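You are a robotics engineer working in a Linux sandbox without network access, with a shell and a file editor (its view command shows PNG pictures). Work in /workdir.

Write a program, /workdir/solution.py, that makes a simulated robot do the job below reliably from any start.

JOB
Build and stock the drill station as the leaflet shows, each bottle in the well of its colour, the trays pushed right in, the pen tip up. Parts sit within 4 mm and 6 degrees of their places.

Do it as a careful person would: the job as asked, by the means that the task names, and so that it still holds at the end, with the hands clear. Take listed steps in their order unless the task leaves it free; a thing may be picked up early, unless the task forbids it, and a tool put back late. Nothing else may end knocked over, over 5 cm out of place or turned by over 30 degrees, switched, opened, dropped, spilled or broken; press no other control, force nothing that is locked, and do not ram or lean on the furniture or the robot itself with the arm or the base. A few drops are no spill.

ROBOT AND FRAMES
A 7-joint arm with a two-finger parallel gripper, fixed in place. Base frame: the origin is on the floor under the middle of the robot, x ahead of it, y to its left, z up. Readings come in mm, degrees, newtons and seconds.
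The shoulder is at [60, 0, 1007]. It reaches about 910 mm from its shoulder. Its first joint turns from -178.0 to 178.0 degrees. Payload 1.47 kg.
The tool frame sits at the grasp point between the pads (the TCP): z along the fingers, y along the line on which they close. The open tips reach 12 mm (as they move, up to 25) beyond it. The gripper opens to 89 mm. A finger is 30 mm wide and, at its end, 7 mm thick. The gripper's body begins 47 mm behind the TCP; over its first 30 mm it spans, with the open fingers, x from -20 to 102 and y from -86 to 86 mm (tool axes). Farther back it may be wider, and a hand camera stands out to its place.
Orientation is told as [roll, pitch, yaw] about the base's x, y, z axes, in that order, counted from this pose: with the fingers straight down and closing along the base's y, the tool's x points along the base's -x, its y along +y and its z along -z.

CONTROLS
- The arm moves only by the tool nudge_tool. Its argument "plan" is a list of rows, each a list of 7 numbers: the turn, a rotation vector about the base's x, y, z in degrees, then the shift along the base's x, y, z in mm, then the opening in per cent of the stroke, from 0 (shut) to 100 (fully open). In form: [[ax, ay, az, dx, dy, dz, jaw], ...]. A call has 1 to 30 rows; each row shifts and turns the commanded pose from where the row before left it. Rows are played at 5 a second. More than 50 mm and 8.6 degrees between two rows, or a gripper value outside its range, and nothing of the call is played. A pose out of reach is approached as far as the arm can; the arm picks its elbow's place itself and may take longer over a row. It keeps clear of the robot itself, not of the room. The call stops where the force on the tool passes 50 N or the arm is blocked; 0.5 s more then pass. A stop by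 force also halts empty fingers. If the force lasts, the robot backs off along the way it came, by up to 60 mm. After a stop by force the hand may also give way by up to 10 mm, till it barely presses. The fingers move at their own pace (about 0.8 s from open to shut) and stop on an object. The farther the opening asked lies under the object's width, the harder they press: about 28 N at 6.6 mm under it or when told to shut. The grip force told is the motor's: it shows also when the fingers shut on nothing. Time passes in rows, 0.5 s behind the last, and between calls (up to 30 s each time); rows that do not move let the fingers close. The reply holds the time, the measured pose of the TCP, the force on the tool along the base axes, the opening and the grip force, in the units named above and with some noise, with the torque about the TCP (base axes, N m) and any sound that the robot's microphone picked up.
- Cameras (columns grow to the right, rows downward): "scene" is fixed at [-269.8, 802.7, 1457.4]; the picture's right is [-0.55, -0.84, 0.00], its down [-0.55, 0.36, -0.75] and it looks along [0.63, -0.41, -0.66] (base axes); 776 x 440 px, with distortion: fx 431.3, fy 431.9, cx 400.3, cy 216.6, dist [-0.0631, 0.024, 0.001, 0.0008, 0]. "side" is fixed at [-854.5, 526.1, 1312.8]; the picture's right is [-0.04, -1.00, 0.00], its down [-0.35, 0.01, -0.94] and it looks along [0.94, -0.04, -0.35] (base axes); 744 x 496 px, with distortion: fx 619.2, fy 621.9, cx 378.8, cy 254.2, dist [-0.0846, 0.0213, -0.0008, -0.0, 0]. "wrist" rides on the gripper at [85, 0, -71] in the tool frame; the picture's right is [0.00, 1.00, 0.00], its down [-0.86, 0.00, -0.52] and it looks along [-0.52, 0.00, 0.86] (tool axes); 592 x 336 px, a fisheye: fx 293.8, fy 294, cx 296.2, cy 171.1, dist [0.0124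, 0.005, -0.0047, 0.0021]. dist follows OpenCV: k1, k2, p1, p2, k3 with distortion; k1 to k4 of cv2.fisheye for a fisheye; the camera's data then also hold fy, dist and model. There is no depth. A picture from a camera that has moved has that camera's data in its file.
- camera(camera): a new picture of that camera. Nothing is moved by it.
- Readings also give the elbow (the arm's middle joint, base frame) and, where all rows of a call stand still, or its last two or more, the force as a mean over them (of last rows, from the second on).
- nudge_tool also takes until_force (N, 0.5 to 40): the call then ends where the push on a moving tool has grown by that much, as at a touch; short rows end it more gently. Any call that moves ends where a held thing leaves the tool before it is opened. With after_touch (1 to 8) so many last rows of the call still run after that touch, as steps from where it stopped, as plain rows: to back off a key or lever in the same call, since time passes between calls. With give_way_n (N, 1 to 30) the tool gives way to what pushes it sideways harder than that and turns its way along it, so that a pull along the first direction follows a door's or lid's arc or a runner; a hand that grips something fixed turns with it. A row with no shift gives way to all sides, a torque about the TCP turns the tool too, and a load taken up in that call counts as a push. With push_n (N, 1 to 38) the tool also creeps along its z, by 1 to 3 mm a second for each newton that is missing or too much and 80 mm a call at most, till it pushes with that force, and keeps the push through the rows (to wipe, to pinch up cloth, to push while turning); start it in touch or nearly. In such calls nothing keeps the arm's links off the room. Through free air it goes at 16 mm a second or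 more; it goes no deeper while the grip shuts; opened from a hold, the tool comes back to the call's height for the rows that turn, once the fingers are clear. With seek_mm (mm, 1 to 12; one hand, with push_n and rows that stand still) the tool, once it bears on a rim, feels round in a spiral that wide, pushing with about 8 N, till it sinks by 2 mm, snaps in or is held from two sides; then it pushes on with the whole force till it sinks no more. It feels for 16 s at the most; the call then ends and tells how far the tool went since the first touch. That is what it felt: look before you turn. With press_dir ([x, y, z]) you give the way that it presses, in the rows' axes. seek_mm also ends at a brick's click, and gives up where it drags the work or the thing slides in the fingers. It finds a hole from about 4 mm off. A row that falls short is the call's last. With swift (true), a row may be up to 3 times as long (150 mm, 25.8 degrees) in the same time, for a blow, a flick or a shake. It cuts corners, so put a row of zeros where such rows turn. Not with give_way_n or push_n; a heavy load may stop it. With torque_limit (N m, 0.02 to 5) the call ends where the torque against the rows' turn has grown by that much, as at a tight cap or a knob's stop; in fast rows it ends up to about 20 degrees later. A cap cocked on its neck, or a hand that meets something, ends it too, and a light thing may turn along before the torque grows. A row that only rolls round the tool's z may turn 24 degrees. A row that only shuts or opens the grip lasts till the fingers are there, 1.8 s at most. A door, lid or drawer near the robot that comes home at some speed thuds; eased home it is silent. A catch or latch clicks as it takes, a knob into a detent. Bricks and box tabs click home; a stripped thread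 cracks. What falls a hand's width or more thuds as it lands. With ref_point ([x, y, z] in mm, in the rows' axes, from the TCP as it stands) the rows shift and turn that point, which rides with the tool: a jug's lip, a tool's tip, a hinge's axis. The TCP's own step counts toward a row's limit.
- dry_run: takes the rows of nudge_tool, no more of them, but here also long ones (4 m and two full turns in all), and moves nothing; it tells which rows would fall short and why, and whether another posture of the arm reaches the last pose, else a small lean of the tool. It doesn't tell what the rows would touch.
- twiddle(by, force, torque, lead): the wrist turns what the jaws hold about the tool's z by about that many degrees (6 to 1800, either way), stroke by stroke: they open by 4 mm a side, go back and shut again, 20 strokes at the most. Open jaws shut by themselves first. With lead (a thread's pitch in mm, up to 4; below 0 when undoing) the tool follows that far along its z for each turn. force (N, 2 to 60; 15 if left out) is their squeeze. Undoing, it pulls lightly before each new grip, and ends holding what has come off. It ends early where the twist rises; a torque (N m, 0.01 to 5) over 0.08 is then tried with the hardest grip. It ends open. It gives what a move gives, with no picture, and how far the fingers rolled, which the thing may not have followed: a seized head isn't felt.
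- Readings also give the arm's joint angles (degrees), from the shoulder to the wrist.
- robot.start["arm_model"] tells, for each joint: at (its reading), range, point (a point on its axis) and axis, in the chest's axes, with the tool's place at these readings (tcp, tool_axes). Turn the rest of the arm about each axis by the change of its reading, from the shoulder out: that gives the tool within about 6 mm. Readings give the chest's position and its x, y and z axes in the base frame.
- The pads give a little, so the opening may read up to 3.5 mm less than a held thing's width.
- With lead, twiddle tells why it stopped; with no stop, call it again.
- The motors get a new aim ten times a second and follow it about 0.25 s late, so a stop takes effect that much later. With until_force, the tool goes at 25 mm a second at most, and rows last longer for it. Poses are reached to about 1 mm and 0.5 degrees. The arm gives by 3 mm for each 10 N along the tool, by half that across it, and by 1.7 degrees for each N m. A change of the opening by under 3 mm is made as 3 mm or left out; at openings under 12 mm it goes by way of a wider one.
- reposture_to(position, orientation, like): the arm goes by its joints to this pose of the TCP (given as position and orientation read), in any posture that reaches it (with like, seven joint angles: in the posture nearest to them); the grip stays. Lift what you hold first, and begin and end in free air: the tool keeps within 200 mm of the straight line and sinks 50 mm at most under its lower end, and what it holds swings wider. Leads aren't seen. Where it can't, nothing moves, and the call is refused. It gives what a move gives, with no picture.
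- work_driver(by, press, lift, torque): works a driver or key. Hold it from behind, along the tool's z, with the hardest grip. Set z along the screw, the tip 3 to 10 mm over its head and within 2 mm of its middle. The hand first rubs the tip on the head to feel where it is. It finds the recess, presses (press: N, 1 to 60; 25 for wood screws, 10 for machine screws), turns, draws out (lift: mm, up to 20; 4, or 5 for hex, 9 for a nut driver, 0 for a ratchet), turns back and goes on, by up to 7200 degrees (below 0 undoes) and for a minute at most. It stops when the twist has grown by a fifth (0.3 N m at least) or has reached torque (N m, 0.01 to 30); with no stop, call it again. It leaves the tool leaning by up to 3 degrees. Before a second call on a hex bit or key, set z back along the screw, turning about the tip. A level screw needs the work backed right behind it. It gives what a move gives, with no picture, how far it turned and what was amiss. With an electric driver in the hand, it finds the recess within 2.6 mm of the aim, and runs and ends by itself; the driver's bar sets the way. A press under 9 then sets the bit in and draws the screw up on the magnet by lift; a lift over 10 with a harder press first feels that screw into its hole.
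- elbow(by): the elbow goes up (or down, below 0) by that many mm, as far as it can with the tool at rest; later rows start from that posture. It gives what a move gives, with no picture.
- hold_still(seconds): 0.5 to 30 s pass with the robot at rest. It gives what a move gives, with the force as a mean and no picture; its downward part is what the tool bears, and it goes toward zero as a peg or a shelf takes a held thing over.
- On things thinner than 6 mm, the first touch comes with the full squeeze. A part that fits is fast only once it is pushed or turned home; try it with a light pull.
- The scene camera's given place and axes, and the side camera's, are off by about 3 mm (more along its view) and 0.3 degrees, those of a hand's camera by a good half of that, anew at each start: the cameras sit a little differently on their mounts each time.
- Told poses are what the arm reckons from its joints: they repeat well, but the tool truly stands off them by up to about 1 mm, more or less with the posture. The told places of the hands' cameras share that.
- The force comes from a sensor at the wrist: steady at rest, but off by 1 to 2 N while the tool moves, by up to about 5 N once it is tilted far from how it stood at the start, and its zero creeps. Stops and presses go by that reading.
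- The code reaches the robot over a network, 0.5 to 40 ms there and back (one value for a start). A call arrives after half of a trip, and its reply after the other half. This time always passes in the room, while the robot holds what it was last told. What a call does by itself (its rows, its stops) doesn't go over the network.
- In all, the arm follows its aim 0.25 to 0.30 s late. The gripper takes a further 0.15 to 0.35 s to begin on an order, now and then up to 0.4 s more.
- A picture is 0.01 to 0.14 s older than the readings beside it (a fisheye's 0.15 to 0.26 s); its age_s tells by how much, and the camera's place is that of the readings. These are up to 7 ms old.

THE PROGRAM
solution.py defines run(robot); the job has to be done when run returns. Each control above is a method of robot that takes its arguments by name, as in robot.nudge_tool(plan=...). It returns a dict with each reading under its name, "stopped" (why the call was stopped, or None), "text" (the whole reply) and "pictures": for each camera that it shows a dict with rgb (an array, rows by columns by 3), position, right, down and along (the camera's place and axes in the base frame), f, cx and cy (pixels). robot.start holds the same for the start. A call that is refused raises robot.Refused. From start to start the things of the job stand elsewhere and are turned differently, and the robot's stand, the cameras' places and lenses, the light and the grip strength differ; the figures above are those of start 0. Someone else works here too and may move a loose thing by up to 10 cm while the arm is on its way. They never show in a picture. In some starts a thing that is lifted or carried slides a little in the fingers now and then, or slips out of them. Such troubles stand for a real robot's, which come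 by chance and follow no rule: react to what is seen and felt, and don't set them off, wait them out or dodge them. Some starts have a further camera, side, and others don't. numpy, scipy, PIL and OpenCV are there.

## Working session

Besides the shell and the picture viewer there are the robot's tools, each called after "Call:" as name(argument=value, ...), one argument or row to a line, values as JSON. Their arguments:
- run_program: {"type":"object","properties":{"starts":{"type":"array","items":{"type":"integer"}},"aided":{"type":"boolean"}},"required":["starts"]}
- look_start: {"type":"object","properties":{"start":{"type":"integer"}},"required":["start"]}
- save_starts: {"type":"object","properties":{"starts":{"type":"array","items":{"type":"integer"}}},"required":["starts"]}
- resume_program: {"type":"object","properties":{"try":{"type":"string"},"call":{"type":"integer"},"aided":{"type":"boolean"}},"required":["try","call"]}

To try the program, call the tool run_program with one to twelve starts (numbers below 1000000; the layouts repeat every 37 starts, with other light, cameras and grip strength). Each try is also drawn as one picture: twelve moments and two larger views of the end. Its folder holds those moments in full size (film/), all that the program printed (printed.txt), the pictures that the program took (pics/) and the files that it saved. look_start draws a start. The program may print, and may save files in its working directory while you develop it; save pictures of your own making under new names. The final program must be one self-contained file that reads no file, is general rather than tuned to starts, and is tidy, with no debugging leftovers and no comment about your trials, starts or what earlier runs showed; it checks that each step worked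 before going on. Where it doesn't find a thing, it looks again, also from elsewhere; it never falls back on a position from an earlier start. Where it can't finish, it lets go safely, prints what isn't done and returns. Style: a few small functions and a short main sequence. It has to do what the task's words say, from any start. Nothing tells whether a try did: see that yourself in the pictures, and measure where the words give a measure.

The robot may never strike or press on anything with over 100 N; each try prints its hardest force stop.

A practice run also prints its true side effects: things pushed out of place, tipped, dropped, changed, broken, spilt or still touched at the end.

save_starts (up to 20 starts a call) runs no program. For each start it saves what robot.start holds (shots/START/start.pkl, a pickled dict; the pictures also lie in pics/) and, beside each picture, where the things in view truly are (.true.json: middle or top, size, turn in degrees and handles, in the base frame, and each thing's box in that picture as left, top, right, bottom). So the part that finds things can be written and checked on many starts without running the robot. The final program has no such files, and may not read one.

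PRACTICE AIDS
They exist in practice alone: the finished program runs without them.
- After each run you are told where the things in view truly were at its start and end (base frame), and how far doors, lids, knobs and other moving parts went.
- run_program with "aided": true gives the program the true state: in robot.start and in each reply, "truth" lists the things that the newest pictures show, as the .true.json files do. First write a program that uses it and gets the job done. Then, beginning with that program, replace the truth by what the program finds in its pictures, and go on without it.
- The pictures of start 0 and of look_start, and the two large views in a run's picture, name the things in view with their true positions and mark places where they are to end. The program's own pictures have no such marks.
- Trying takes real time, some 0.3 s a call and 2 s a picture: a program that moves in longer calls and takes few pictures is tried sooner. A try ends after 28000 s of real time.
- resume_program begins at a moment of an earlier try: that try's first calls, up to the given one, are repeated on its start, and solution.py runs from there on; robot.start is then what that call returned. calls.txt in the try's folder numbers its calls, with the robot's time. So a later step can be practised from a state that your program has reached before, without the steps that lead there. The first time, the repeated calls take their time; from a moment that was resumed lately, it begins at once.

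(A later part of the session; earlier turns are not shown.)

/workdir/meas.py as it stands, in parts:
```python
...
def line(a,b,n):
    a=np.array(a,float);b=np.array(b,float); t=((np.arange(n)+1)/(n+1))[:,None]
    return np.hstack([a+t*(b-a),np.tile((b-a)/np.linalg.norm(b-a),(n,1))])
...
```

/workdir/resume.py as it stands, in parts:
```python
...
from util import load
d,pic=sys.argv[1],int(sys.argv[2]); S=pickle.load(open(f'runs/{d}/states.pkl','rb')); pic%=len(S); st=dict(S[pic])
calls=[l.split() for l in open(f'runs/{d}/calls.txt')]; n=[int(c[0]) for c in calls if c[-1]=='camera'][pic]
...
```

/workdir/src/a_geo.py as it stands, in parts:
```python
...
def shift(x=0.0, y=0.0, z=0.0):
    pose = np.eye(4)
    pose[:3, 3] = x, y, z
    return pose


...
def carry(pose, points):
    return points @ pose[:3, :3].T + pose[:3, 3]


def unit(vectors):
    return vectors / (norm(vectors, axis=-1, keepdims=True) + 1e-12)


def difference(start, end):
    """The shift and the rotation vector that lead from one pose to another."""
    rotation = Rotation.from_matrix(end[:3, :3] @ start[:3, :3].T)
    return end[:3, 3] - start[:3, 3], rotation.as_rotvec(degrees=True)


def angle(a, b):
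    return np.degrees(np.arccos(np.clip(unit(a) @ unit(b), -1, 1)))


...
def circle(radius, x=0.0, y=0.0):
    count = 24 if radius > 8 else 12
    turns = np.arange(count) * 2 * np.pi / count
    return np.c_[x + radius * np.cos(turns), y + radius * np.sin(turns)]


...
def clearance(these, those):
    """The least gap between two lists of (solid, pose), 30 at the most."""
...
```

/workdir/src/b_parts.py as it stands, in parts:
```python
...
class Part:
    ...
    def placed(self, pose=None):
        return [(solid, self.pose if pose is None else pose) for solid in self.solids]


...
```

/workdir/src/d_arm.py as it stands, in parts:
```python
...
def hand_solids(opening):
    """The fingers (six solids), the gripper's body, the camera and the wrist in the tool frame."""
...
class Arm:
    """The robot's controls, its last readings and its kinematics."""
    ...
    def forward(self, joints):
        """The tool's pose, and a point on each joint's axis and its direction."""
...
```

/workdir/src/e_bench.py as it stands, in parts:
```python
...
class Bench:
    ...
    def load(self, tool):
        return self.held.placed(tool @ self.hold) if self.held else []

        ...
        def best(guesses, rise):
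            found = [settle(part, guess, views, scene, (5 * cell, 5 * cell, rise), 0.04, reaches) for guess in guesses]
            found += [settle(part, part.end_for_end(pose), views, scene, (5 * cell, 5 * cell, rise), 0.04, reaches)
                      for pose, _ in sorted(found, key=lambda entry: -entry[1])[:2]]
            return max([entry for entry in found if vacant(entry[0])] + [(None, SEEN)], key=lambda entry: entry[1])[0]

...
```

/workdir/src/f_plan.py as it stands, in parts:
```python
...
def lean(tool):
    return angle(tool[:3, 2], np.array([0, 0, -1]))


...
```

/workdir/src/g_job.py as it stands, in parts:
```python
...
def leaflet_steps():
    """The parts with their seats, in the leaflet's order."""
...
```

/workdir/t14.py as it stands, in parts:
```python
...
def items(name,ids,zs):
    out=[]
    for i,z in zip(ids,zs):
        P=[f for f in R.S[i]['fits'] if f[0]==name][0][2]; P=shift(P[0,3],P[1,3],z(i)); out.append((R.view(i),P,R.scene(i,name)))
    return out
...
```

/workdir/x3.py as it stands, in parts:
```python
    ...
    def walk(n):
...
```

Call:
run_program(
  starts=[0,1,3,5,26,30],
  aided=true,
)

```text
start 0: the program ran to its end; ended at 263 s after 116 calls; force stops 0; side effects: station tray blue is still touched; picture: runs/018_start0/film.png
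truly, at the start (base frame, mm): station base middle [447.0, 462.0, 751.0], turned -40.0 degrees; railed tower side middle [642.0, 334.0, 806.0], turned -45.0 degrees; railed tower side middle [684.0, 291.0, 806.0], turned -45.0 degrees; tower back middle [732.0, 244.0, 801.0], turned -45.0 degrees; tower roof middle [503.0, 152.0, 756.0], turned -132.0 degrees; blue tower tray middle [301.0, 622.0, 752.0], turned -51.0 degrees; pink tower tray middle [125.0, 593.0, 752.0], turned -51.0 degrees; yellow tower tray middle [308.0, 731.0, 752.0], turned -50.0 degrees; teal tower tray middle [180.0, 524.0, 752.0], turned -51.0 degrees; red drill bottle middle [92.0, 666.0, 771.0], turned 132.0 degrees; orange drill bottle middle [652.0, 91.0, 771.0], turned -45.0 degrees; yellow drill bottle middle [213.0, 766.0, 771.0], turned -51.0 degrees; green drill bottle middle [608.0, 134.0, 771.0], turned -45.0 degrees; teal drill bottle middle [49.0, 635.0, 771.0], turned -51.0 degrees; blue drill bottle middle [783.0, 134.0, 754.0], turned 52.0 degrees; purple drill bottle middle [654.0, 180.0, 771.0], turned -45.0 degrees
truly, at the end (base frame, mm): station base middle [447.0, 462.0, 751.0], turned -40.0 degrees; railed tower side middle [642.0, 334.0, 806.0], turned -45.0 degrees; railed tower side middle [684.0, 291.0, 806.0], turned -45.0 degrees; tower back middle [732.0, 244.0, 801.0], turned -45.0 degrees; tower roof middle [503.0, 152.0, 756.0], turned -132.0 degrees; blue tower tray middle [454.0, 499.0, 1026.0], turned -86.0 degrees; pink tower tray middle [125.0, 593.0, 752.0], turned -51.0 degrees; yellow tower tray middle [308.0, 731.0, 752.0], turned -50.0 degrees; teal tower tray middle [180.0, 524.0, 752.0], turned -51.0 degrees; red drill bottle middle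 [92.0, 666.0, 771.0], turned 132.0 degrees; orange drill bottle middle [652.0, 91.0, 771.0], turned -45.0 degrees; yellow drill bottle middle [213.0, 766.0, 771.0], turned -51.0 degrees; green drill bottle middle [608.0, 134.0, 771.0], turned -45.0 degrees; teal drill bottle middle [49.0, 635.0, 771.0], turned -51.0 degrees; blue drill bottle middle [783.0, 134.0, 754.0], turned 52.0 degrees; purple drill bottle middle [654.0, 180.0, 771.0], turned -45.0 degrees

start 1: the program ran to its end; ended at 296 s after 121 calls; force stops 0; side effects: station bottle red is still touched; picture: runs/018_start1/film.png
truly, at the start (base frame, mm): station base middle [505.0, -13.0, 751.0], turned -91.0 degrees; railed tower side middle [590.0, -218.0, 806.0], turned -90.0 degrees; railed tower side middle [590.0, -278.0, 806.0], turned -90.0 degrees; tower back middle [590.0, -345.0, 801.0], turned -90.0 degrees; tower roof middle [455.0, -243.0, 756.0], turned -90.0 degrees; blue tower tray middle [602.0, 204.0, 752.0], turned -91.0 degrees; pink tower tray middle [449.0, 295.0, 752.0], turned -91.0 degrees; yellow tower tray middle [604.0, 292.0, 752.0], turned -91.0 degrees; teal tower tray middle [447.0, 207.0, 752.0], turned -91.0 degrees; red drill bottle middle [501.0, 408.0, 771.0], turned 168.0 degrees; orange drill bottle middle [417.0, -352.0, 771.0], turned 81.0 degrees; yellow drill bottle middle [642.0, 410.0, 771.0], turned 26.0 degrees; green drill bottle middle [375.0, -304.0, 771.0], turned 87.0 degrees; teal drill bottle middle [422.0, 404.0, 771.0], turned 138.0 degrees; blue drill bottle middle [496.0, -455.0, 754.0], turned -173.0 degrees; purple drill bottle middle [515.0, -330.0, 771.0], turned -70.0 degrees
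truly, at the end (base frame, mm): station base middle [505.0, -13.0, 751.0], turned -91.0 degrees; railed tower side middle [590.0, -218.0, 806.0], turned -90.0 degrees; railed tower side middle [590.0, -278.0, 806.0], turned -90.0 degrees; tower back middle [590.0, -345.0, 801.0], turned -90.0 degrees; tower roof middle [455.0, -243.0, 756.0], turned -90.0 degrees; blue tower tray middle [602.0, 204.0, 752.0], turned -91.0 degrees; pink tower tray middle [449.0, 295.0, 752.0], turned -91.0 degrees; yellow tower tray middle [604.0, 292.0, 752.0], turned -91.0 degrees; teal tower tray middle [447.0, 207.0, 752.0], turned -91.0 degrees; red drill bottle middle [729.0, 54.0, 1027.0], turned -137.0 degrees; orange drill bottle middle [417.0, -352.0, 771.0], turned 81.0 degrees; yellow drill bottle middle [642.0, 410.0, 771.0], turned 26.0 degrees; green drill bottle middle [375.0, -304.0, 771.0], turned 87.0 degrees; teal drill bottle middle [422.0, 404.0, 771.0], turned 138.0 degrees; blue drill bottle middle [496.0, -455.0, 754.0], turned -173.0 degrees; purple drill bottle middle [515.0, -330.0, 771.0], turned -70.0 degrees

start 3: the program ran to its end; ended at 264 s after 115 calls; force stops 0; side effects: station side0 is still touched; picture: runs/018_start3/film.png
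truly, at the start (base frame, mm): station base middle [436.0, 483.0, 751.0], turned -43.0 degrees; railed tower side middle [607.0, 369.0, 806.0], turned -45.0 degrees; railed tower side middle [649.0, 327.0, 806.0], turned -45.0 degrees; tower back middle [697.0, 279.0, 801.0], turned -45.0 degrees; tower roof middle [529.0, 256.0, 756.0], turned -45.0 degrees; blue tower tray middle [291.0, 654.0, 752.0], turned -45.0 degrees; pink tower tray middle [119.0, 607.0, 752.0], turned -45.0 degrees; yellow tower tray middle [257.0, 766.0, 752.0], turned -63.0 degrees; teal tower tray middle [181.0, 544.0, 752.0], turned -45.0 degrees; red drill bottle middle [88.0, 689.0, 771.0], turned -45.0 degrees; orange drill bottle middle [665.0, 88.0, 754.0], turned -134.0 degrees; yellow drill bottle middle [177.0, 810.0, 771.0], turned 108.0 degrees; green drill bottle middle [546.0, 113.0, 771.0], turned -89.0 degrees; teal drill bottle middle [11.0, 648.0, 771.0], turned 44.0 degrees; blue drill bottle middle [756.0, 176.0, 754.0], turned 50.0 degrees; purple drill bottle middle [614.0, 200.0, 771.0], turned -117.0 degrees
truly, at the end (base frame, mm): station base middle [436.0, 483.0, 751.0], turned -43.0 degrees; railed tower side middle [652.0, 526.0, 997.0], turned -114.0 degrees; railed tower side middle [654.0, 323.0, 806.0], turned -46.0 degrees; tower back middle [700.0, 276.0, 801.0], turned -46.0 degrees; tower roof middle [532.0, 254.0, 756.0], turned -46.0 degrees; blue tower tray middle [291.0, 654.0, 752.0], turned -45.0 degrees; pink tower tray middle [119.0, 607.0, 752.0], turned -45.0 degrees; yellow tower tray middle [257.0, 766.0, 752.0], turned -63.0 degrees; teal tower tray middle [181.0, 544.0, 752.0], turned -45.0 degrees; red drill bottle middle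 [88.0, 689.0, 771.0], turned -45.0 degrees; orange drill bottle middle [666.0, 87.0, 754.0], turned -135.0 degrees; yellow drill bottle middle [177.0, 810.0, 771.0], turned 108.0 degrees; green drill bottle middle [548.0, 111.0, 771.0], turned -90.0 degrees; teal drill bottle middle [11.0, 648.0, 771.0], turned 44.0 degrees; blue drill bottle middle [757.0, 175.0, 754.0], turned 49.0 degrees; purple drill bottle middle [617.0, 197.0, 771.0], turned -118.0 degrees

start 5: the program ran to its end; ended at 281 s after 115 calls; force stops 0; side effects: station tray blue is still touched; picture: runs/018_start5/film.png
truly, at the start (base frame, mm): station base middle [308.0, 447.0, 751.0], turned -46.0 degrees; railed tower side middle [505.0, 342.0, 806.0], turned -45.0 degrees; railed tower side middle [548.0, 300.0, 806.0], turned -45.0 degrees; tower back middle [595.0, 252.0, 801.0], turned -45.0 degrees; tower roof middle [357.0, 170.0, 756.0], turned -75.0 degrees; blue tower tray middle [185.0, 619.0, 752.0], turned -45.0 degrees; pink tower tray middle [13.0, 571.0, 752.0], turned -45.0 degrees; yellow tower tray middle [147.0, 745.0, 752.0], turned -133.0 degrees; teal tower tray middle [61.0, 465.0, 752.0], turned -86.0 degrees; red drill bottle middle [-98.0, 677.0, 754.0], turned -134.0 degrees; orange drill bottle middle [496.0, 36.0, 771.0], turned 65.0 degrees; yellow drill bottle middle [47.0, 756.0, 771.0], turned -62.0 degrees; green drill bottle middle [487.0, 154.0, 771.0], turned 22.0 degrees; teal drill bottle middle [-62.0, 582.0, 771.0], turned 36.0 degrees; blue drill bottle middle [565.0, 165.0, 771.0], turned 166.0 degrees; purple drill bottle middle [518.0, 189.0, 771.0], turned -45.0 degrees
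truly, at the end (base frame, mm): station base middle [308.0, 447.0, 751.0], turned -46.0 degrees; railed tower side middle [505.0, 342.0, 806.0], turned -45.0 degrees; railed tower side middle [548.0, 300.0, 806.0], turned -45.0 degrees; tower back middle [595.0, 252.0, 801.0], turned -45.0 degrees; tower roof middle [357.0, 170.0, 756.0], turned -75.0 degrees; blue tower tray middle [358.0, 571.0, 1149.0], turned 55.0 degrees; pink tower tray middle [13.0, 571.0, 752.0], turned -45.0 degrees; yellow tower tray middle [147.0, 745.0, 752.0], turned -133.0 degrees; teal tower tray middle [61.0, 465.0, 752.0], turned -86.0 degrees; red drill bottle middle [-98.0, 677.0, 754.0], turned -134.0 degrees; orange drill bottle middle [496.0, 36.0, 771.0], turned 65.0 degrees; yellow drill bottle middle [47.0, 756.0, 771.0], turned -62.0 degrees; green drill bottle middle [487.0, 154.0, 771.0], turned 22.0 degrees; teal drill bottle middle [-62.0, 582.0, 771.0], turned 36.0 degrees; blue drill bottle middle [565.0, 165.0, 771.0], turned 166.0 degrees; purple drill bottle middle [518.0, 189.0, 771.0], turned -45.0 degrees

start 26: the program ran to its end; ended at 234 s after 117 calls; force stops 0; side effects: station tray blue is still touched; picture: runs/018_start26/film.png
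truly, at the start (base frame, mm): station base middle [455.0, 2.0, 751.0], turned -88.0 degrees; railed tower side middle [540.0, -218.0, 806.0], turned -90.0 degrees; railed tower side middle [540.0, -278.0, 806.0], turned -90.0 degrees; tower back middle [540.0, -345.0, 801.0], turned -90.0 degrees; tower roof middle [405.0, -243.0, 756.0], turned -90.0 degrees; blue tower tray middle [529.0, 220.0, 752.0], turned 87.0 degrees; pink tower tray middle [358.0, 306.0, 752.0], turned -85.0 degrees; yellow tower tray middle [513.0, 320.0, 752.0], turned -85.0 degrees; teal tower tray middle [366.0, 218.0, 752.0], turned -85.0 degrees; red drill bottle middle [388.0, 415.0, 771.0], turned 83.0 degrees; orange drill bottle middle [370.0, -364.0, 771.0], turned -79.0 degrees; yellow drill bottle middle [546.0, 423.0, 771.0], turned 153.0 degrees; green drill bottle middle [320.0, -307.0, 771.0], turned 11.0 degrees; teal drill bottle middle [318.0, 383.0, 771.0], turned -85.0 degrees; blue drill bottle middle [478.0, -457.0, 754.0], turned 3.0 degrees; purple drill bottle middle [473.0, -341.0, 771.0], turned -61.0 degrees
truly, at the end (base frame, mm): station base middle [455.0, 2.0, 751.0], turned -88.0 degrees; railed tower side middle [540.0, -218.0, 806.0], turned -90.0 degrees; railed tower side middle [540.0, -278.0, 806.0], turned -90.0 degrees; tower back middle [540.0, -345.0, 801.0], turned -90.0 degrees; tower roof middle [405.0, -243.0, 756.0], turned -90.0 degrees; blue tower tray middle [520.0, 34.0, 1108.0], turned 67.0 degrees; pink tower tray middle [358.0, 306.0, 752.0], turned -85.0 degrees; yellow tower tray middle [513.0, 320.0, 752.0], turned -85.0 degrees; teal tower tray middle [366.0, 218.0, 752.0], turned -85.0 degrees; red drill bottle middle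 [388.0, 415.0, 771.0], turned 83.0 degrees; orange drill bottle middle [370.0, -364.0, 771.0], turned -79.0 degrees; yellow drill bottle middle [546.0, 423.0, 771.0], turned 153.0 degrees; green drill bottle middle [320.0, -307.0, 771.0], turned 11.0 degrees; teal drill bottle middle [318.0, 383.0, 771.0], turned -85.0 degrees; blue drill bottle middle [478.0, -457.0, 754.0], turned 3.0 degrees; purple drill bottle middle [473.0, -341.0, 771.0], turned -61.0 degrees

start 30: the program ran to its end; ended at 283 s after 119 calls; force stops 0; side effects: station tray blue is still touched; picture: runs/018_start30/film.png
truly, at the start (base frame, mm): station base middle [482.0, 392.0, 751.0], turned -43.0 degrees; railed tower side middle [677.0, 298.0, 806.0], turned -45.0 degrees; railed tower side middle [720.0, 256.0, 806.0], turned -45.0 degrees; tower back middle [767.0, 209.0, 801.0], turned -45.0 degrees; tower roof middle [600.0, 185.0, 756.0], turned -45.0 degrees; blue tower tray middle [355.0, 564.0, 752.0], turned -46.0 degrees; pink tower tray middle [182.0, 520.0, 752.0], turned -46.0 degrees; yellow tower tray middle [294.0, 628.0, 752.0], turned -46.0 degrees; teal tower tray middle [265.0, 382.0, 750.0], turned -124.0 degrees; red drill bottle middle [150.0, 620.0, 771.0], turned 132.0 degrees; orange drill bottle middle [665.0, 7.0, 771.0], turned 10.0 degrees; yellow drill bottle middle [254.0, 734.0, 771.0], turned 38.0 degrees; green drill bottle middle [563.0, 98.0, 771.0], turned -137.0 degrees; teal drill bottle middle [92.0, 569.0, 771.0], turned 90.0 degrees; blue drill bottle middle [760.0, 98.0, 771.0], turned 134.0 degrees; purple drill bottle middle [716.0, 159.0, 771.0], turned 162.0 degrees
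truly, at the end (base frame, mm): station base middle [482.0, 392.0, 751.0], turned -43.0 degrees; railed tower side middle [677.0, 298.0, 806.0], turned -45.0 degrees; railed tower side middle [720.0, 256.0, 806.0], turned -45.0 degrees; tower back middle [767.0, 209.0, 801.0], turned -45.0 degrees; tower roof middle [600.0, 185.0, 756.0], turned -45.0 degrees; blue tower tray middle [335.0, 732.0, 1143.0], turned 7.0 degrees; pink tower tray middle [182.0, 520.0, 752.0], turned -46.0 degrees; yellow tower tray middle [294.0, 628.0, 752.0], turned -46.0 degrees; teal tower tray middle [265.0, 382.0, 750.0], turned -124.0 degrees; red drill bottle middle [150.0, 620.0, 771.0], turned 132.0 degrees; orange drill bottle middle [665.0, 7.0, 771.0], turned 10.0 degrees; yellow drill bottle middle [254.0, 734.0, 771.0], turned 38.0 degrees; green drill bottle middle [563.0, 98.0, 771.0], turned -137.0 degrees; teal drill bottle middle [92.0, 569.0, 771.0], turned 90.0 degrees; blue drill bottle middle [760.0, 98.0, 771.0], turned 134.0 degrees; purple drill bottle middle [716.0, 159.0, 771.0], turned 162.0 degrees
```

```bash
cd /workdir; cat > t26.py <<'EOF'
from dev import *
class R: pass
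rows=[]
for d in sorted(glob.glob('runs/018_*')):
    r=R(); r.start=dict(load(int(d.split('start')[1])%37)); r.start.update(pickle.load(open(d+'/start.pkl','rb'))); arm=Arm(r)
    for e in pickle.load(open(d+'/walk.pkl','rb')):
        a,b=e['a'],e['q']; T=[arm.forward(q)[0] for q in np.linspace(a,b,30)]
        P=np.array([t[:3,3] for t in T]); dd=unit(P[-1]-P[0]); t=np.clip((P-P[0])@dd,0,norm(P[-1]-P[0]))
        L=np.array([lean(t) for t in T]); ca=[angle(T[0][2,:3],t[2,:3]) for t in T]
        e.update(dev=norm(P-P[0]-t[:,None]*dd,axis=1).max(),sink=min(P[0,2],P[-1,2])-P[:,2].min(),L=L,tip=max(ca),tipend=ca[-1],run=d[-7:],len=norm(P[-1]-P[0]),rot=norm(difference(T[0],T[-1])[1]))
        rows.append(e)
if __name__=='__main__':
  for h in (False,True):
    X=[e for e in rows if bool(e['held'])==h]; print('held',h,len(X),'refused',sum(not e['ok'] for e in X),'offgoal',sum(e['ok'] and abs(e['end']-e['q']).max()>8 for e in X))
    for e in [e for e in X if not e['ok']][:45]:
        print(e['run'],e['a'].round().astype(int),e['q'].round().astype(int),'dev %.0f sink %.0f L %.0f %.0f %.0f tip %.0f %.0f'%(e['dev'],e['sink'],e['L'][0],e['L'].max(),e['L'][-1],e['tip'],e['tipend']),e['r'][20:45])
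EOF
python t26.py
```

```text
held False 150 refused 0 offgoal 8
held True 360 refused 89 offgoal 11
_start0 [ 40  -7   0 125 -24  54 -67] [ 58  12  -4 107  85 -14   8] dev 65 sink 0 L 22 63 63 tip 82 78 it found no way there; no
_start0 [ 40  -7   0 125 -24  54 -67] [ 58  16 -26  97 -80  -8 -62] dev 69 sink 0 L 22 69 69 tip 48 48 it found no way there; no
_start0 [ 73  25   1  91  22 -26 -65] [ 33  39  22  70 103 -58  71] dev 99 sink 0 L 89 91 58 tip 158 139 it found no way there; no
_start0 [   2   16   38  100    7   62 -155] [ 66  19 -10  92 -96 -22 -99] dev 165 sink 0 L 17 70 68 tip 76 74 it found no way there; no
_start0 [   2   16   38  100    7   62 -155] [ 23   1  10 145 -58 -26 -75] dev 72 sink 0 L 17 52 52 tip 39 39 it found no way there; no
_start0 [ 85  13   2  89 -23  99 128] [  89   15    0   95  -40   91 -128] dev 3 sink 0 L 31 44 44 tip 71 62 it found no way there; no
_start0 [ 21  24  45 101  60  24 -43] [  57   18   18  100  -10   58 -148] dev 52 sink 0 L 61 61 6 tip 71 64 it found no way there; no
_start0 [ 69  42   6  49  -1 108  78] [ 58  27   4  79 -72  26 -17] dev 65 sink 2 L 20 67 67 tip 48 48 it found no way there; no
_start0 [44 25 20 86 91  1 -7] [ 14  25  46  96  27  30 -84] dev 16 sink 0 L 70 70 49 tip 95 95 it found no way there; no
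_start0 [44 25 20 86 91  1 -7] [ 53  29 -21  72  48  64  96] dev 37 sink 0 L 70 71 40 tip 66 66 it found no way there; no
_start0 [ 35  29   0  81   6  62 104] [ 53  40 -31  67 -73  -6  86] dev 116 sink 0 L 10 78 78 tip 86 86 it found no way there; no
_start0 [ 41  21   1  95  45 -10 -35] [ 44  37 -23  75 -64 -51  85] dev 116 sink 0 L 71 99 87 tip 28 19 it found no way there; no
_start0 [ 51  12 -20 107 -24  11  66] [ 42  17 -16  99 -97 -43 116] dev 73 sink 0 L 53 72 64 tip 19 11 it found no way there; no
_start0 [ 51  12 -20 107 -24  11  66] [  49   27   -5   73  -22   77 -100] dev 23 sink 0 L 53 53 24 tip 80 73 it found no way there; no
_start0 [ 51  12 -20 107 -24  11  66] [ 35  35  32  85  65 -32 -18] dev 53 sink 0 L 53 76 72 tip 27 25 it found no way there; no
_start0 [ 51  12 -20 107 -24  11  66] [ 16  10  -1 110  37  88 -44] dev 110 sink 30 L 53 53 44 tip 48 40 it found no way there; no
_start0 [ 51  12 -20 107 -24  11  66] [ 22  15  38 111  82 -17  62] dev 54 sink 0 L 53 62 58 tip 85 85 it found no way there; no
_start0 [ 51  12 -20 107 -24  11  66] [116 -14 -49 116  84  -9 -19] dev 68 sink 0 L 53 75 73 tip 40 40 it found no way there; no
_start1 [   9    0    2  112  -67   19 -124] [  -8  -19   -7  150 -137  -47   16] dev 25 sink 0 L 61 63 34 tip 88 88 it found no way there; no
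_start1 [   9    0    2  112  -67   19 -124] [-25  13  24 100  35 -25 -59] dev 73 sink 0 L 61 87 87 tip 148 148 it found no way there; no
_start1 [  1   4  14 109  -7  -1 -67] [-71 -16  33 145  19  17 146] dev 91 sink 0 L 68 68 32 tip 109 90 it found no way there; no
_start1 [  1   4  14 109  -7  -1 -67] [ 53  28 -49 106 -95 -49  12] dev 59 sink 0 L 68 74 48 tip 21 21 it found no way there; no
_start1 [-15  31 -34  87 -36  54  62] [  31   36  -51   73 -122  -50   16] dev 238 sink 0 L 49 76 43 tip 62 62 it found no way there; no
_start1 [-25   6  19 108  36  13  42] [-23  49  70  90 123 -52 122] dev 91 sink 0 L 58 65 25 tip 92 82 it found no way there; no
_start1 [-25   6  19 108  36  13  42] [ -37   31   75   95  116  -64 -127] dev 52 sink 0 L 58 70 34 tip 71 71 it found no way there; no
_start1 [  22   52  -75   84 -120  -75   15] [ -4  24 -28  99 -45  21 -62] dev 116 sink 2 L 12 63 51 tip 52 40 it found no way there; no
_start1 [-11  18 -13 100  14 -15  12] [-48  26   2  93 -76 -51 -35] dev 39 sink 0 L 78 91 83 tip 112 112 it found no way there; no
_start1 [ 34 -26   0 139   3  62  94] [ -6   0  -8 120 -96 -25  44] dev 52 sink 0 L 6 64 61 tip 69 67 it found no way there; no
start26 [   9    7   18  103   -2   70 -149] [-45 -11  37 113 -95 -15 -93] dev 66 sink 0 L 0 75 73 tip 75 73 it found no way there; no
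start26 [   9    7   18  103   -2   70 -149] [-40  23  55  93 101 -24  51] dev 190 sink 0 L 0 72 64 tip 71 64 it found no way there; no
start26 [   9    7   18  103   -2   70 -149] [ -15   23   72  102  100  -26 -119] dev 78 sink 0 L 0 68 60 tip 68 60 it found no way there; no
start26 [-20 -23  -1 135  -8 -31 -69] [ -35  -19    4  128 -106  -61   76] dev 79 sink 0 L 99 102 66 tip 77 77 it found no way there; no
start26 [-36 -23  23 135 -86 -49 -46] [  54   28  -77  126 -119  -69   92] dev 29 sink 0 L 70 71 28 tip 102 97 it found no way there; no
start26 [-36 -23  23 135 -86 -49 -46] [-46  13  56 122  13 -61   6] dev 96 sink 0 L 70 110 108 tip 150 150 it found no way there; no
start26 [ -48   -2   11  104 -145  -66    8] [-31 -14   2 116 -57  16  59] dev 109 sink 0 L 35 80 70 tip 77 77 it found no way there; no
start26 [ -12    7  -21  114 -119  -64   56] [ 11 -40  -8 141 -52  36 -77] dev 107 sink 0 L 51 72 56 tip 90 90 it found no way there; no
start26 [ -12    7  -21  114 -119  -64   56] [ 10   0  -8 120 -68  18 103] dev 19 sink 0 L 51 61 55 tip 31 31 it found no way there; no
start26 [-15  12   7  98  18 -24  82] [ -1 -11  -3 129 -11  30 -75] dev 52 sink 0 L 94 94 33 tip 132 125 it found no way there; no
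start26 [  6   7  -6 105 -78 -60 -70] [  6   5  -4 105 -45  -2 -50] dev 42 sink 0 L 89 89 71 tip 44 44 it found no way there; no
start26 [ 23  -5 -16 124   6 -25 -48] [-34 -19  -5 125  23  74  98] dev 107 sink 0 L 86 86 23 tip 110 100 it found no way there; no
start26 [ 23  -5 -16 124   6 -25 -48] [ -23  -30   43  125 -101  -41   54] dev 151 sink 0 L 86 96 61 tip 27 27 it found no way there; no
start26 [  34  -27  -45  121  149  -70 -100] [  23  -16  -16  125   45   28 -115] dev 208 sink 0 L 15 74 54 tip 66 53 it found no way there; no
start26 [  34  -27  -45  121  149  -70 -100] [ 23 -34 -27 130  91  -8  -8] dev 78 sink 0 L 15 79 79 tip 74 74 it found no way there; no
start26 [  76   -5  -24  120  151  -36 -144] [ 49   2 -12 109  74  30 -47] dev 57 sink 0 L 35 70 65 tip 46 46 it found no way there; no
start26 [  76   -5  -24  120  151  -36 -144] [ 24  -1 -10 114  66  55 -50] dev 62 sink 0 L 35 71 58 tip 45 45 it found no way there; no
```

```bash
cd /workdir; cat > t27.py <<'EOF'
from t26 import *
from scipy.spatial.transform import Slerp
X=[e for e in rows if e['held'] and (not e['ok'] or abs(e['end']-e['q']).max()<8)]
def feats(e):
    a,b=e['a'],e['q']; s=np.linspace(0,1,30); T=[arm.forward(q)[0] for q in np.linspace(a,b,30)]
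    R=Rotation.from_matrix([t[:3,:3] for t in T]); S=Slerp([0,1],R[[0,-1]])(s)
    g=np.array([t[2,:3] for t in T]); gs=S.as_matrix()[:,2,:]
    z=np.array([t[:3,2] for t in T]); zs=S.as_matrix()[:,:,2]
    A=lambda u,v: np.degrees(np.arccos(np.clip((u*v).sum(-1),-1,1)))
    f=dict(slerp=np.degrees((R*S.inv()).magnitude()).max(),gsl=A(g,gs).max(),zsl=A(z,zs).max(),
      tipx=e['tip']-e['tipend'],tip=e['tip'],Lx=e['L'].max()-max(e['L'][0],e['L'][-1]),Lmax=e['L'].max(),Lend=e['L'][-1],dL=e['L'].max()-e['L'][0],dev=e['dev'],
      gdet=(A(g,g[0])+A(g,g[-1])-A(g[0],g[-1])).max(), zdet=(A(z,z[0])+A(z,z[-1])-A(z[0],z[-1])).max(),
      gmin=np.minimum(A(g,g[0]),A(g,g[-1])).max(), zmin=np.minimum(A(z,z[0]),A(z,z[-1])).max(), zrot=A(z,z[0]).max(),rot=e['rot'],
      sl2=np.degrees(np.array([(r*S.inv()).magnitude().min() for r in R])).max(),
      dq=abs(a-b).max(),dq5=abs(a-b)[4],dq6=abs(a-b)[5],dq7=abs(a-b)[6],len=e['len'],sink=e['sink'])
    return f
F=[feats(e) for e in X]; y=np.array([not e['ok'] for e in X])
for k in F[0]:
    v=np.array([f[k] for f in F]); best=min(((np.sum((v>t)!=y),t) for t in np.unique(v)))
    print(k,'err',best[0],'thr %.1f'%best[1],'min refused %.1f max ok %.1f'%(v[y].min(),v[~y].max()))
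print(len(y),y.sum())
for h in set((e['run'],e['held']) for e in X): print(h,np.mean([not e['ok'] for e in X if e['run']==h[0]]), np.mean([e['dt'] for e in X if e['run']==h[0] and e['ok']]))
EOF
python t27.py
```

```text
slerp err 76 thr 20.7 min refused 1.8 max ok 179.8
gsl err 72 thr 19.7 min refused 0.7 max ok 62.4
zsl err 67 thr 22.3 min refused 1.5 max ok 45.2
tipx err 72 thr 1.1 min refused 0.0 max ok 20.5
tip err 84 thr 106.4 min refused 8.1 max ok 129.4
Lx err 47 thr 0.7 min refused 0.0 max ok 6.4
Lmax err 89 thr 140.5 min refused 44.2 max ok 140.5
Lend err 89 thr 138.2 min refused 6.2 max ok 138.2
dL err 86 thr 55.2 min refused 0.0 max ok 78.5
dev err 65 thr 87.3 min refused 2.6 max ok 163.3
gdet err 68 thr 16.7 min refused 0.2 max ok 74.7
zdet err 52 thr 10.5 min refused 0.0 max ok 19.3
gmin err 71 thr 49.6 min refused 4.7 max ok 64.1
zmin err 77 thr 41.9 min refused 8.7 max ok 52.3
zrot err 87 thr 82.9 min refused 14.3 max ok 101.9
rot err 85 thr 151.5 min refused 18.4 max ok 179.9
sl2 err 74 thr 19.6 min refused 1.8 max ok 134.7
dq err 88 thr 241.9 min refused 43.1 max ok 281.5
dq5 err 63 thr 84.1 min refused 1.2 max ok 106.1
dq6 err 59 thr 69.3 min refused 3.3 max ok 100.5
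dq7 err 88 thr 241.9 min refused 1.5 max ok 281.5
len err 83 thr 505.2 min refused 52.7 max ok 563.3
sink err 89 thr 60.5 min refused 0.0 max ok 60.5
349 89
('_start0', 'blue tray') 0.3050847457627119 2.8073170731707315
('_start3', 'left side') 0.22413793103448276 2.7333333333333325
('_start5', 'blue tray') 0.23333333333333334 2.8000000000000003
('start30', 'blue tray') 0.21818181818181817 2.586046511627906
('start26', 'blue tray') 0.3728813559322034 2.3864864864864876
('_start1', 'red bottle') 0.1724137931034483 2.858333333333333
```

```bash
cd /workdir; cat > t28.py <<'EOF'
from t26 import *
X=[e for e in rows if e['held'] and (not e['ok'] or abs(e['end']-e['q']).max()<8)]
U={d[-7:]:pickle.load(open(d+'/states.pkl','rb'))[-1]['tool'][2,:3] for d in glob.glob('runs/018_*')}
print({k:v.round(2) for k,v in U.items()})
A=lambda u,v: np.degrees(np.arccos(np.clip((u*v).sum(-1),-1,1)))
import matplotlib; matplotlib.use('Agg'); import matplotlib.pyplot as plt
def feats(e):
    a,b=e['a'],e['q']; T=[arm.forward(q)[0] for q in np.linspace(a,b,30)]
    g=np.array([t[2,:3] for t in T]); z=np.array([t[:3,2] for t in T]); t=A(g,U[e['run']]); L=e['L']
    return dict(tx=t.max()-max(t[0],t[-1]),tmax=t.max(),Lx=L.max()-max(L[0],L[-1]),Lmax=L.max(),Llin=(L-np.linspace(L[0],L[-1],30)).max(),Lmin=min(L[0],L[-1])-L.min(),
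      zdet=(A(z,z[0])+A(z,z[-1])-A(z[0],z[-1])).max(),dq5=abs(a-b)[4],dq6=abs(a-b)[5],zx=A(z,z[0]).max()-A(z[0],z[-1]),dev=e['dev'],rot=e['rot'])
F=[feats(e) for e in X]; y=np.array([not e['ok'] for e in X])
for k in F[0]:
    v=np.array([f[k] for f in F]); best=min(((np.sum((v>t)!=y),t) for t in np.unique(v)))
    print(k,'err',best[0],'thr %.1f'%best[1],'min refused %.1f max ok %.1f'%(v[y].min(),v[~y].max()))
fig,ax=plt.subplots(2,3,figsize=(14,8))
for p,(i,j) in zip(ax.ravel(),(('Lx','zdet'),('Lx','Lmax'),('Llin','zdet'),('dq5','dq6'),('tx','Lx'),('Llin','Lmax'))):
    p.scatter([f[i] for f in F],[f[j] for f in F],c=np.where(y,'r','g'),s=10); p.set_xlabel(i); p.set_ylabel(j)
plt.tight_layout(); plt.savefig('v/a.png',dpi=80)
EOF
python t28.py
```

```text
{'_start3': array([ 0.,  0., -1.]), '_start0': array([ 0.,  0., -1.]), '_start5': array([ 0.,  0., -1.]), 'start30': array([-0.01,  0.  , -1.  ]), 'start26': array([ 0.,  0., -1.]), '_start1': array([ 0.,  0., -1.])}Traceback (most recent call last):
  File "/workdir/t28.py", line 6, in <module>
    import matplotlib; matplotlib.use('Agg'); import matplotlib.pyplot as plt
    ^^^^^^^^^^^^^^^^^
ModuleNotFoundError: No module named 'matplotlib'
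```

```bash
cd /workdir; python - <<'EOF'
s=open('t28.py').read()
s=s.replace("import matplotlib; matplotlib.use('Agg'); import matplotlib.pyplot as plt\n","")
s=s[:s.index('fig,ax')]+'''
def sc(i,j):
    im=np.full((380,460,3),255,np.uint8); a=np.array([f[i] for f in F]); b=np.array([f[j] for f in F])
    for u,v,r in zip(a,b,y): cv2.circle(im,(int(20+420*(u-a.min())/np.ptp(a)),int(350-320*(v-b.min())/np.ptp(b))),2,(0,0,255) if r else (0,160,0),-1)
    cv2.putText(im,'x %s %.0f..%.0f  y %s %.0f..%.0f'%(i,a.min(),a.max(),j,b.min(),b.max()),(10,18),0,.55,(0,0,0),1); return im
ims=[sc(*p) for p in (('Lx','zdet'),('Lx','Lmax'),('Llin','zdet'),('dq5','dq6'),('zx','Lx'),('Llin','Lmax'))]
cv2.imwrite('v/a.png',np.vstack([np.hstack(ims[:3]),np.hstack(ims[3:])]))
'''
open('t28.py','w').write(s)
EOF
python t28.py
```

```text
{'_start3': array([ 0.,  0., -1.]), '_start0': array([ 0.,  0., -1.]), '_start5': array([ 0.,  0., -1.]), 'start30': array([-0.01,  0.  , -1.  ]), 'start26': array([ 0.,  0., -1.]), '_start1': array([ 0.,  0., -1.])}
tx err 47 thr 0.7 min refused 0.0 max ok 6.5
tmax err 89 thr 140.6 min refused 44.2 max ok 140.6
Lx err 47 thr 0.7 min refused 0.0 max ok 6.4
Lmax err 89 thr 140.5 min refused 44.2 max ok 140.5
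Llin err 53 thr 6.4 min refused 0.0 max ok 18.3
Lmin err 88 thr 29.2 min refused 0.0 max ok 32.8
zdet err 52 thr 10.5 min refused 0.0 max ok 19.3
dq5 err 63 thr 84.1 min refused 1.2 max ok 106.1
dq6 err 59 thr 69.3 min refused 3.3 max ok 100.5
zx err 66 thr 0.0 min refused 0.0 max ok 3.8
dev err 65 thr 87.3 min refused 2.6 max ok 163.3
rot err 85 thr 151.5 min refused 18.4 max ok 179.9
```

View /workdir/v/a.png

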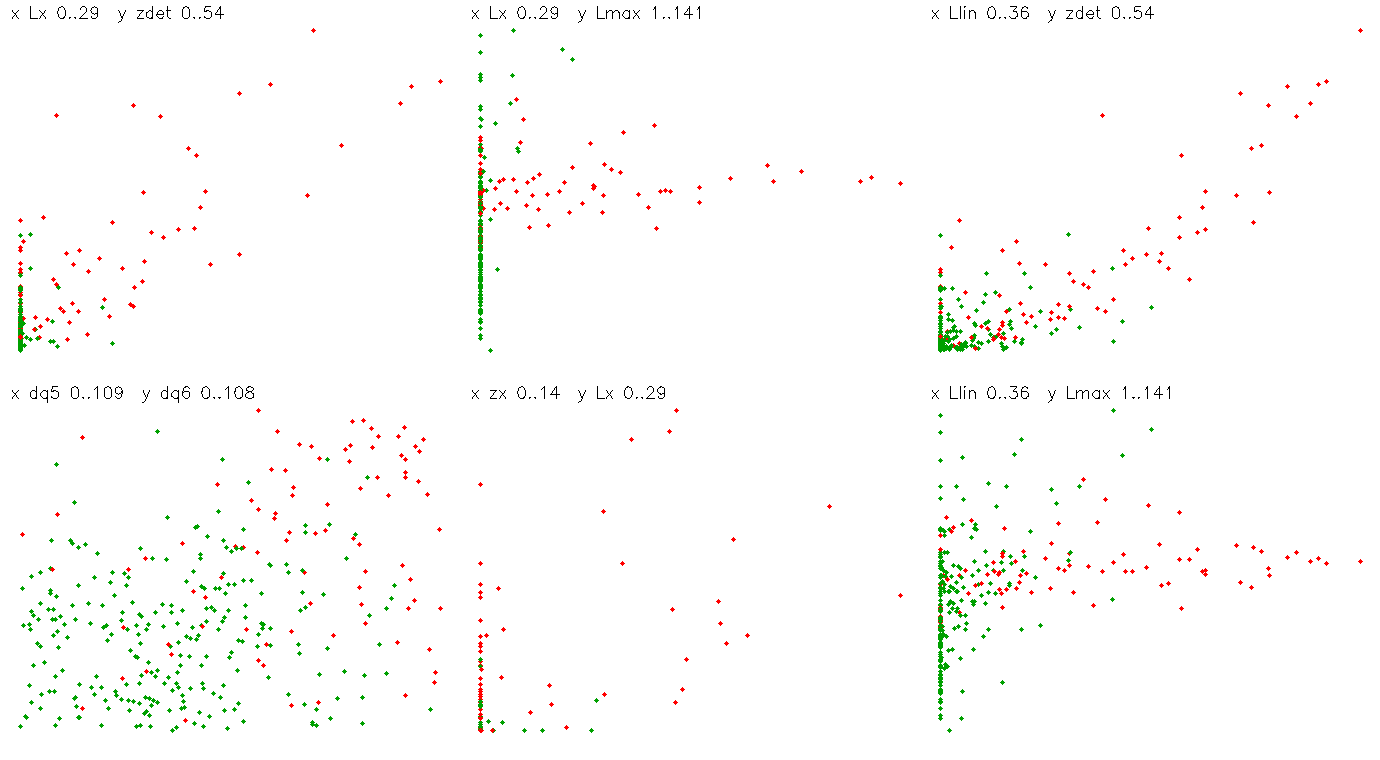

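```bash
cd /workdir; cat > t29.py <<'EOF'
from t26 import *
X=[e for e in rows if e['held'] and (not e['ok'] or abs(e['end']-e['q']).max()<8)]
S={d[-7:]:pickle.load(open(d+'/states.pkl','rb'))[-1] for d in glob.glob('runs/018_*')}
parts={p.name:p for p,_ in leaflet_steps()}
def feats(e):
    a,b=e['a'],e['q']; Q=np.linspace(a,b,40); T=[arm.forward(q)[0] for q in Q]; st=S[e['run']]
    P=st['poses'][e['held']]; hold=inv(shift(z=-32)@st['tool'])@P; old=parts[e['held']].placed(T[0]@hold)
    H=hand_solids(round(e['w']))
    f={}
    for n,hs in (('body',H[6:7]),('cam',H[9:]),('all',H[6:])):
        f[n]=-min(clearance([(h,t) for h in hs],old) for t in T)
    p=np.array([carry(inv(t),T[0][:3,3]) for t in T])
    f['axis']=-norm(p-np.c_[0*p[:,0],0*p[:,0],np.clip(p[:,2],-300,-100)],axis=1).min()
    return f
F=[feats(e) for e in X]; y=np.array([not e['ok'] for e in X])
for k in F[0]:
    v=np.array([f[k] for f in F]); best=min(((np.sum((v>t)!=y),t) for t in np.unique(v)))
    print(k,'err',best[0],'thr %.1f'%best[1],'min refused %.1f max ok %.1f'%(v[y].min(),v[~y].max()))
EOF
python t29.py
```

```text
body err 88 thr 20.6 min refused -30.0 max ok 20.6
cam err 87 thr 18.0 min refused -30.0 max ok 20.0
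all err 88 thr 20.6 min refused -30.0 max ok 20.6
axis err 89 thr -42.6 min refused -100.0 max ok -42.6
```

```bash
cd /workdir; cat > t30.py <<'EOF'
from t26 import *
X=[e for e in rows if e['held'] and (not e['ok'] or abs(e['end']-e['q']).max()<8)]
y=np.array([not e['ok'] for e in X])
def sc(a,b,t):
    im=np.full((600,600,3),255,np.uint8)
    for g in range(0,141,10): cv2.line(im,(10+4*g,0),(10+4*g,600),(225,)*3); cv2.line(im,(0,590-4*g),(600,590-4*g),(225,)*3)
    for u,v,r,e in zip(a,b,y,X): cv2.circle(im,(int(10+4*u),int(590-4*v)),3+3*(e['L'].max()-max(e['L'][0],e['L'][-1])>.5),(0,0,255) if r else (0,160,0),1+1)
    cv2.putText(im,t,(10,18),0,.55,(0,0,0),1); return im
cv2.imwrite('v/a.png',np.hstack([sc([e['L'][0] for e in X],[e['L'][-1] for e in X],'L0 vs L1'),sc([e['a'][5]/1.5+60 for e in X],[e['q'][5]/1.5+60 for e in X],'J6 0 vs 1')]))
EOF
python t30.py
```

```text
(no output)
```

View /workdir/v/a.png

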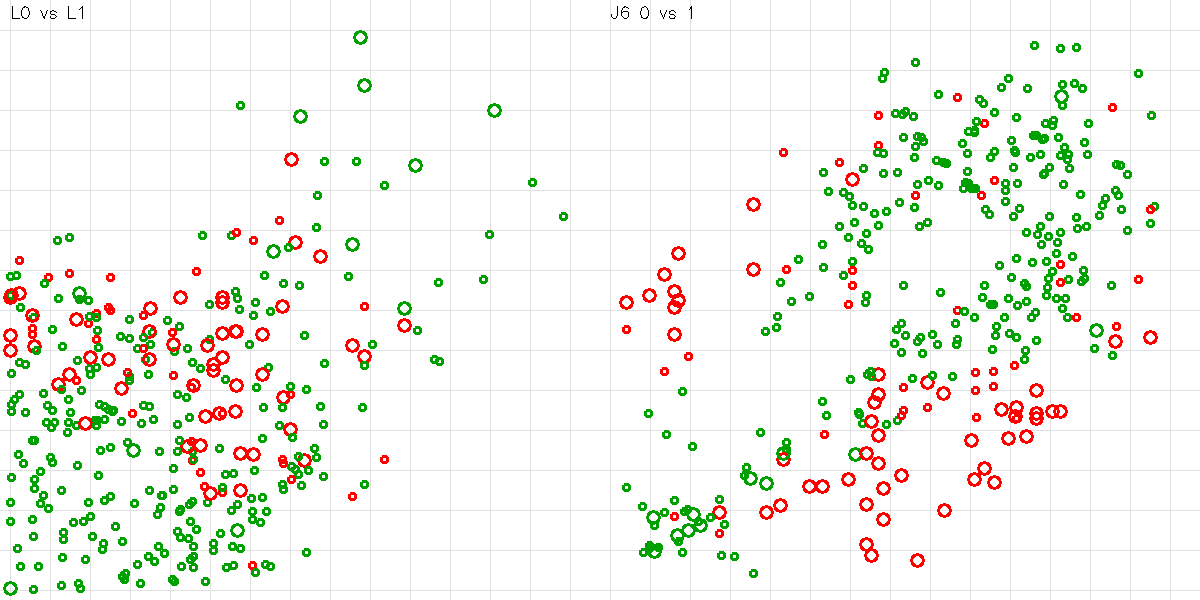

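```bash
cd /workdir; cat > t31.py <<'EOF'
from t26 import *
from scipy.spatial.transform import Slerp
X=[e for e in rows if e['held'] and (not e['ok'] or abs(e['end']-e['q']).max()<8)]
print(np.percentile([abs(e['end']-e['q']).max() for e in rows if e['ok']],[50,75,90,95,99]))
for e in rows:
    if e['ok'] and abs(e['end']-e['q']).max()>8: print(bool(e['held']),e['a'].round().astype(int),e['q'].round().astype(int),e['end'].round().astype(int),'dev %.0f sink %.0f'%(e['dev'],e['sink']))
A=lambda u,v: np.degrees(np.arccos(np.clip((u*v).sum(-1),-1,1)))
def feats(e):
    a,b=e['a'],e['q']; s=np.linspace(0,1,30); T=[arm.forward(q)[0] for q in np.linspace(a,b,30)]
    R=Rotation.from_matrix([t[:3,:3] for t in T]); S=Slerp([0,1],R[[0,-1]])(s); M=R.as_matrix()
    g=M[:,2,:]; gs=S.as_matrix()[:,2,:]; z=M[:,:,2]; zs=S.as_matrix()[:,:,2]; L=e['L']; tip=A(g,g[0]); tipb=A(g,g[-1]); rr=np.degrees((R*R[0].inv()).magnitude())
    f=dict(slerp=np.degrees((R*S.inv()).magnitude()).max(),gsl=A(g,gs).max(),zsl=A(z,zs).max(),tipx=tip.max()-tip[-1],tip=tip.max(),tipend=tip[-1],tipbx=tipb.max()-tipb[0],
      Lx=L.max()-max(L[0],L[-1]),Lmax=L.max(),L0=L[0],L1=L[-1],dev=e['dev'],sink=e['sink'],rotx=rr.max()-rr[-1],
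      gdet=(tip+tipb-tip[-1]).max(), zdet=(A(z,z[0])+A(z,z[-1])-A(z[0],z[-1])).max(),zrot=A(z,z[0]).max(),zx=A(z,z[0]).max()-A(z[0],z[-1]),rot=e['rot'],len=e['len'],
      j6lo=min(a[5],b[5]),j6hi=max(a[5],b[5]),j6a=a[5],j6b=b[5],glen=A(g[1:],g[:-1]).sum(),glenx=A(g[1:],g[:-1]).sum()-tip[-1],zlenx=A(z[1:],z[:-1]).sum()-A(z[0],z[-1]))
    for i in range(7): f['dq%d'%(i+1)]=abs(a-b)[i]
    for i in range(2):
        el=np.degrees(np.arcsin(g[:,i])); f['el%dx'%i]=max(el.max()-max(el[0],el[-1]),min(el[0],el[-1])-el.min())
    return f
F=[feats(e) for e in X]; y=np.array([not e['ok'] for e in X]); K=list(F[0]); V=np.array([[f[k] for k in K] for f in F])
C=[(k,s,t) for k in range(len(K)) for s in (1,-1) for t in np.unique(np.percentile(s*V[:,k],np.arange(0,100,2.5)))]
B=np.array([s*V[:,k]>t for k,s,t in C]).astype(np.float32); left=y.copy()
for it in range(5):
    G=(B*left)@B.T-3*(B*~y)@B.T; i,j=np.unravel_index(G.argmax(),G.shape); m=(B[i]*B[j])>0
    print([(K[C[n][0]],'>' if C[n][1]>0 else '<',round(C[n][1]*C[n][2],1)) for n in (i,j)],'covers',(m&left).sum(),'wrong',(m&~y).sum()); left&=~m
print(left.sum())
EOF
python t31.py
```

```text
[ 1.65435413  2.91313186  5.68438604  7.51876077 17.23877122]
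False [34 22 20 90 25 -4 -9] [ 67  -5   3 117 -37  83 146] [ 56  -5  14 117 -36  82 145] dev 145 sink 16
True [ 85  13   2  89 -23  99 128] [ 57  -4   1 113   8  81  89] [ 68  -4 -10 113   8  82  90] dev 5 sink 0
False [ 25   0   0 106  13   4 -25] [  5   5  -1 106 -10  74 -63] [ 12   5  -9 106 -10  74 -63] dev 66 sink 0
False [-34  -5  -3 112  14  82 -63] [  5   1   0 106  12  70 -45] [-12   1  17 106  11  70 -45] dev 30 sink 1
True [ -5   8   8 105  -2  42 -10] [ 16   3   4 108 -21 101 117] [  8   3  12 108 -22 101 117] dev 44 sink 25
True [-31 -14  -1 131  -7  53 -51] [-47   2  25 124  38  24 -61] [-38   2  16 124  38  25 -62] dev 9 sink 3
False [ 12   7 -27 100 -70  11 -26] [-28   2  -1 102   8  76 -43] [-10   2 -20 102   8  76 -43] dev 106 sink 0
True [ 16  -7  10 122  28 -68 -26] [ 28  -1  -5 119  -2 -69 -44] [ 14  -1  10 119  -2 -69 -44] dev 9 sink 0
False [  86   27  -48   84 -150  -74  -91] [ 53  33  -1  87 -43 -72 -49] [ -1  14  64 106 132  57 124] dev 135 sink 1
True [ 30 -12   7 142 -51  18  35] [ 58  -2   4 128 -21  29  53] [ 44  -2  18 128 -20  29  52] dev 15 sink 0
True [ 65  14 -19  83  43  49 -19] [ 77   0 -28 100  76  27 -18] [ 64   0 -15 100  75  27 -17] dev 19 sink 0
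False [ 22 -12   2 132   1  29  26] [ 40   3  -8 115 -40  -1  32] [ 31   3   1 114 -42   0  34] dev 32 sink 0
False [ 74  11 -31  99 -97 -30 -52] [ 54   1  -9 112 -57  -1  24] [ 70   1 -25 113 -54  -1  21] dev 24 sink 0
True [ 60  -6   6 140 -75  29 -24] [ 35   0   5 130 -22  42  28] [ 45   0  -5 130 -22  42  28] dev 19 sink 0
True [ 60   6 -16 103 -18  51  40] [ 39   1   2 103  22  73 -99] [ 57   1 -16 104  22  73 -99] dev 19 sink 14
True [ 57   1 -16 104  22  73 -99] [  81   -3  -48  119  -85   33 -129] [  71   -3  -38  119  -84   32 -129] dev 46 sink 17
True [ 40  15  -9 107 -31  28 -19] [ 92   6 -21 103   3  83 161] [ 84   6 -12 103   2  84 162] dev 49 sink 12
True [ 92  25 -38 102 -46  36 132] [ 16   1   2 117  39  42 -88] [ 29   1 -12 117  40  42 -88] dev 50 sink 28
False [ 10  28  63  96 135 -63  69] [ 43  32  12 100  30 -68  -9] [ 112   30  -78  106 -144   38 -164] dev 120 sink 0
[('Lx', '>', np.float64(0.7)), ('dq6', '>', np.float64(19.5))] covers 49 wrong 2
[('gdet', '>', np.float64(18.3)), ('j6lo', '<', np.float64(11.6))] covers 13 wrong 1
[('j6hi', '<', np.float64(56.2)), ('dq6', '>', np.float64(53.4))] covers 7 wrong 0
[('gdet', '>', np.float64(31.7)), ('dq2', '<', np.float64(16.7))] covers 5 wrong 0
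[('zsl', '<', np.float64(7.4)), ('zdet', '>', np.float64(10.3))] covers 3 wrong 0
12
```

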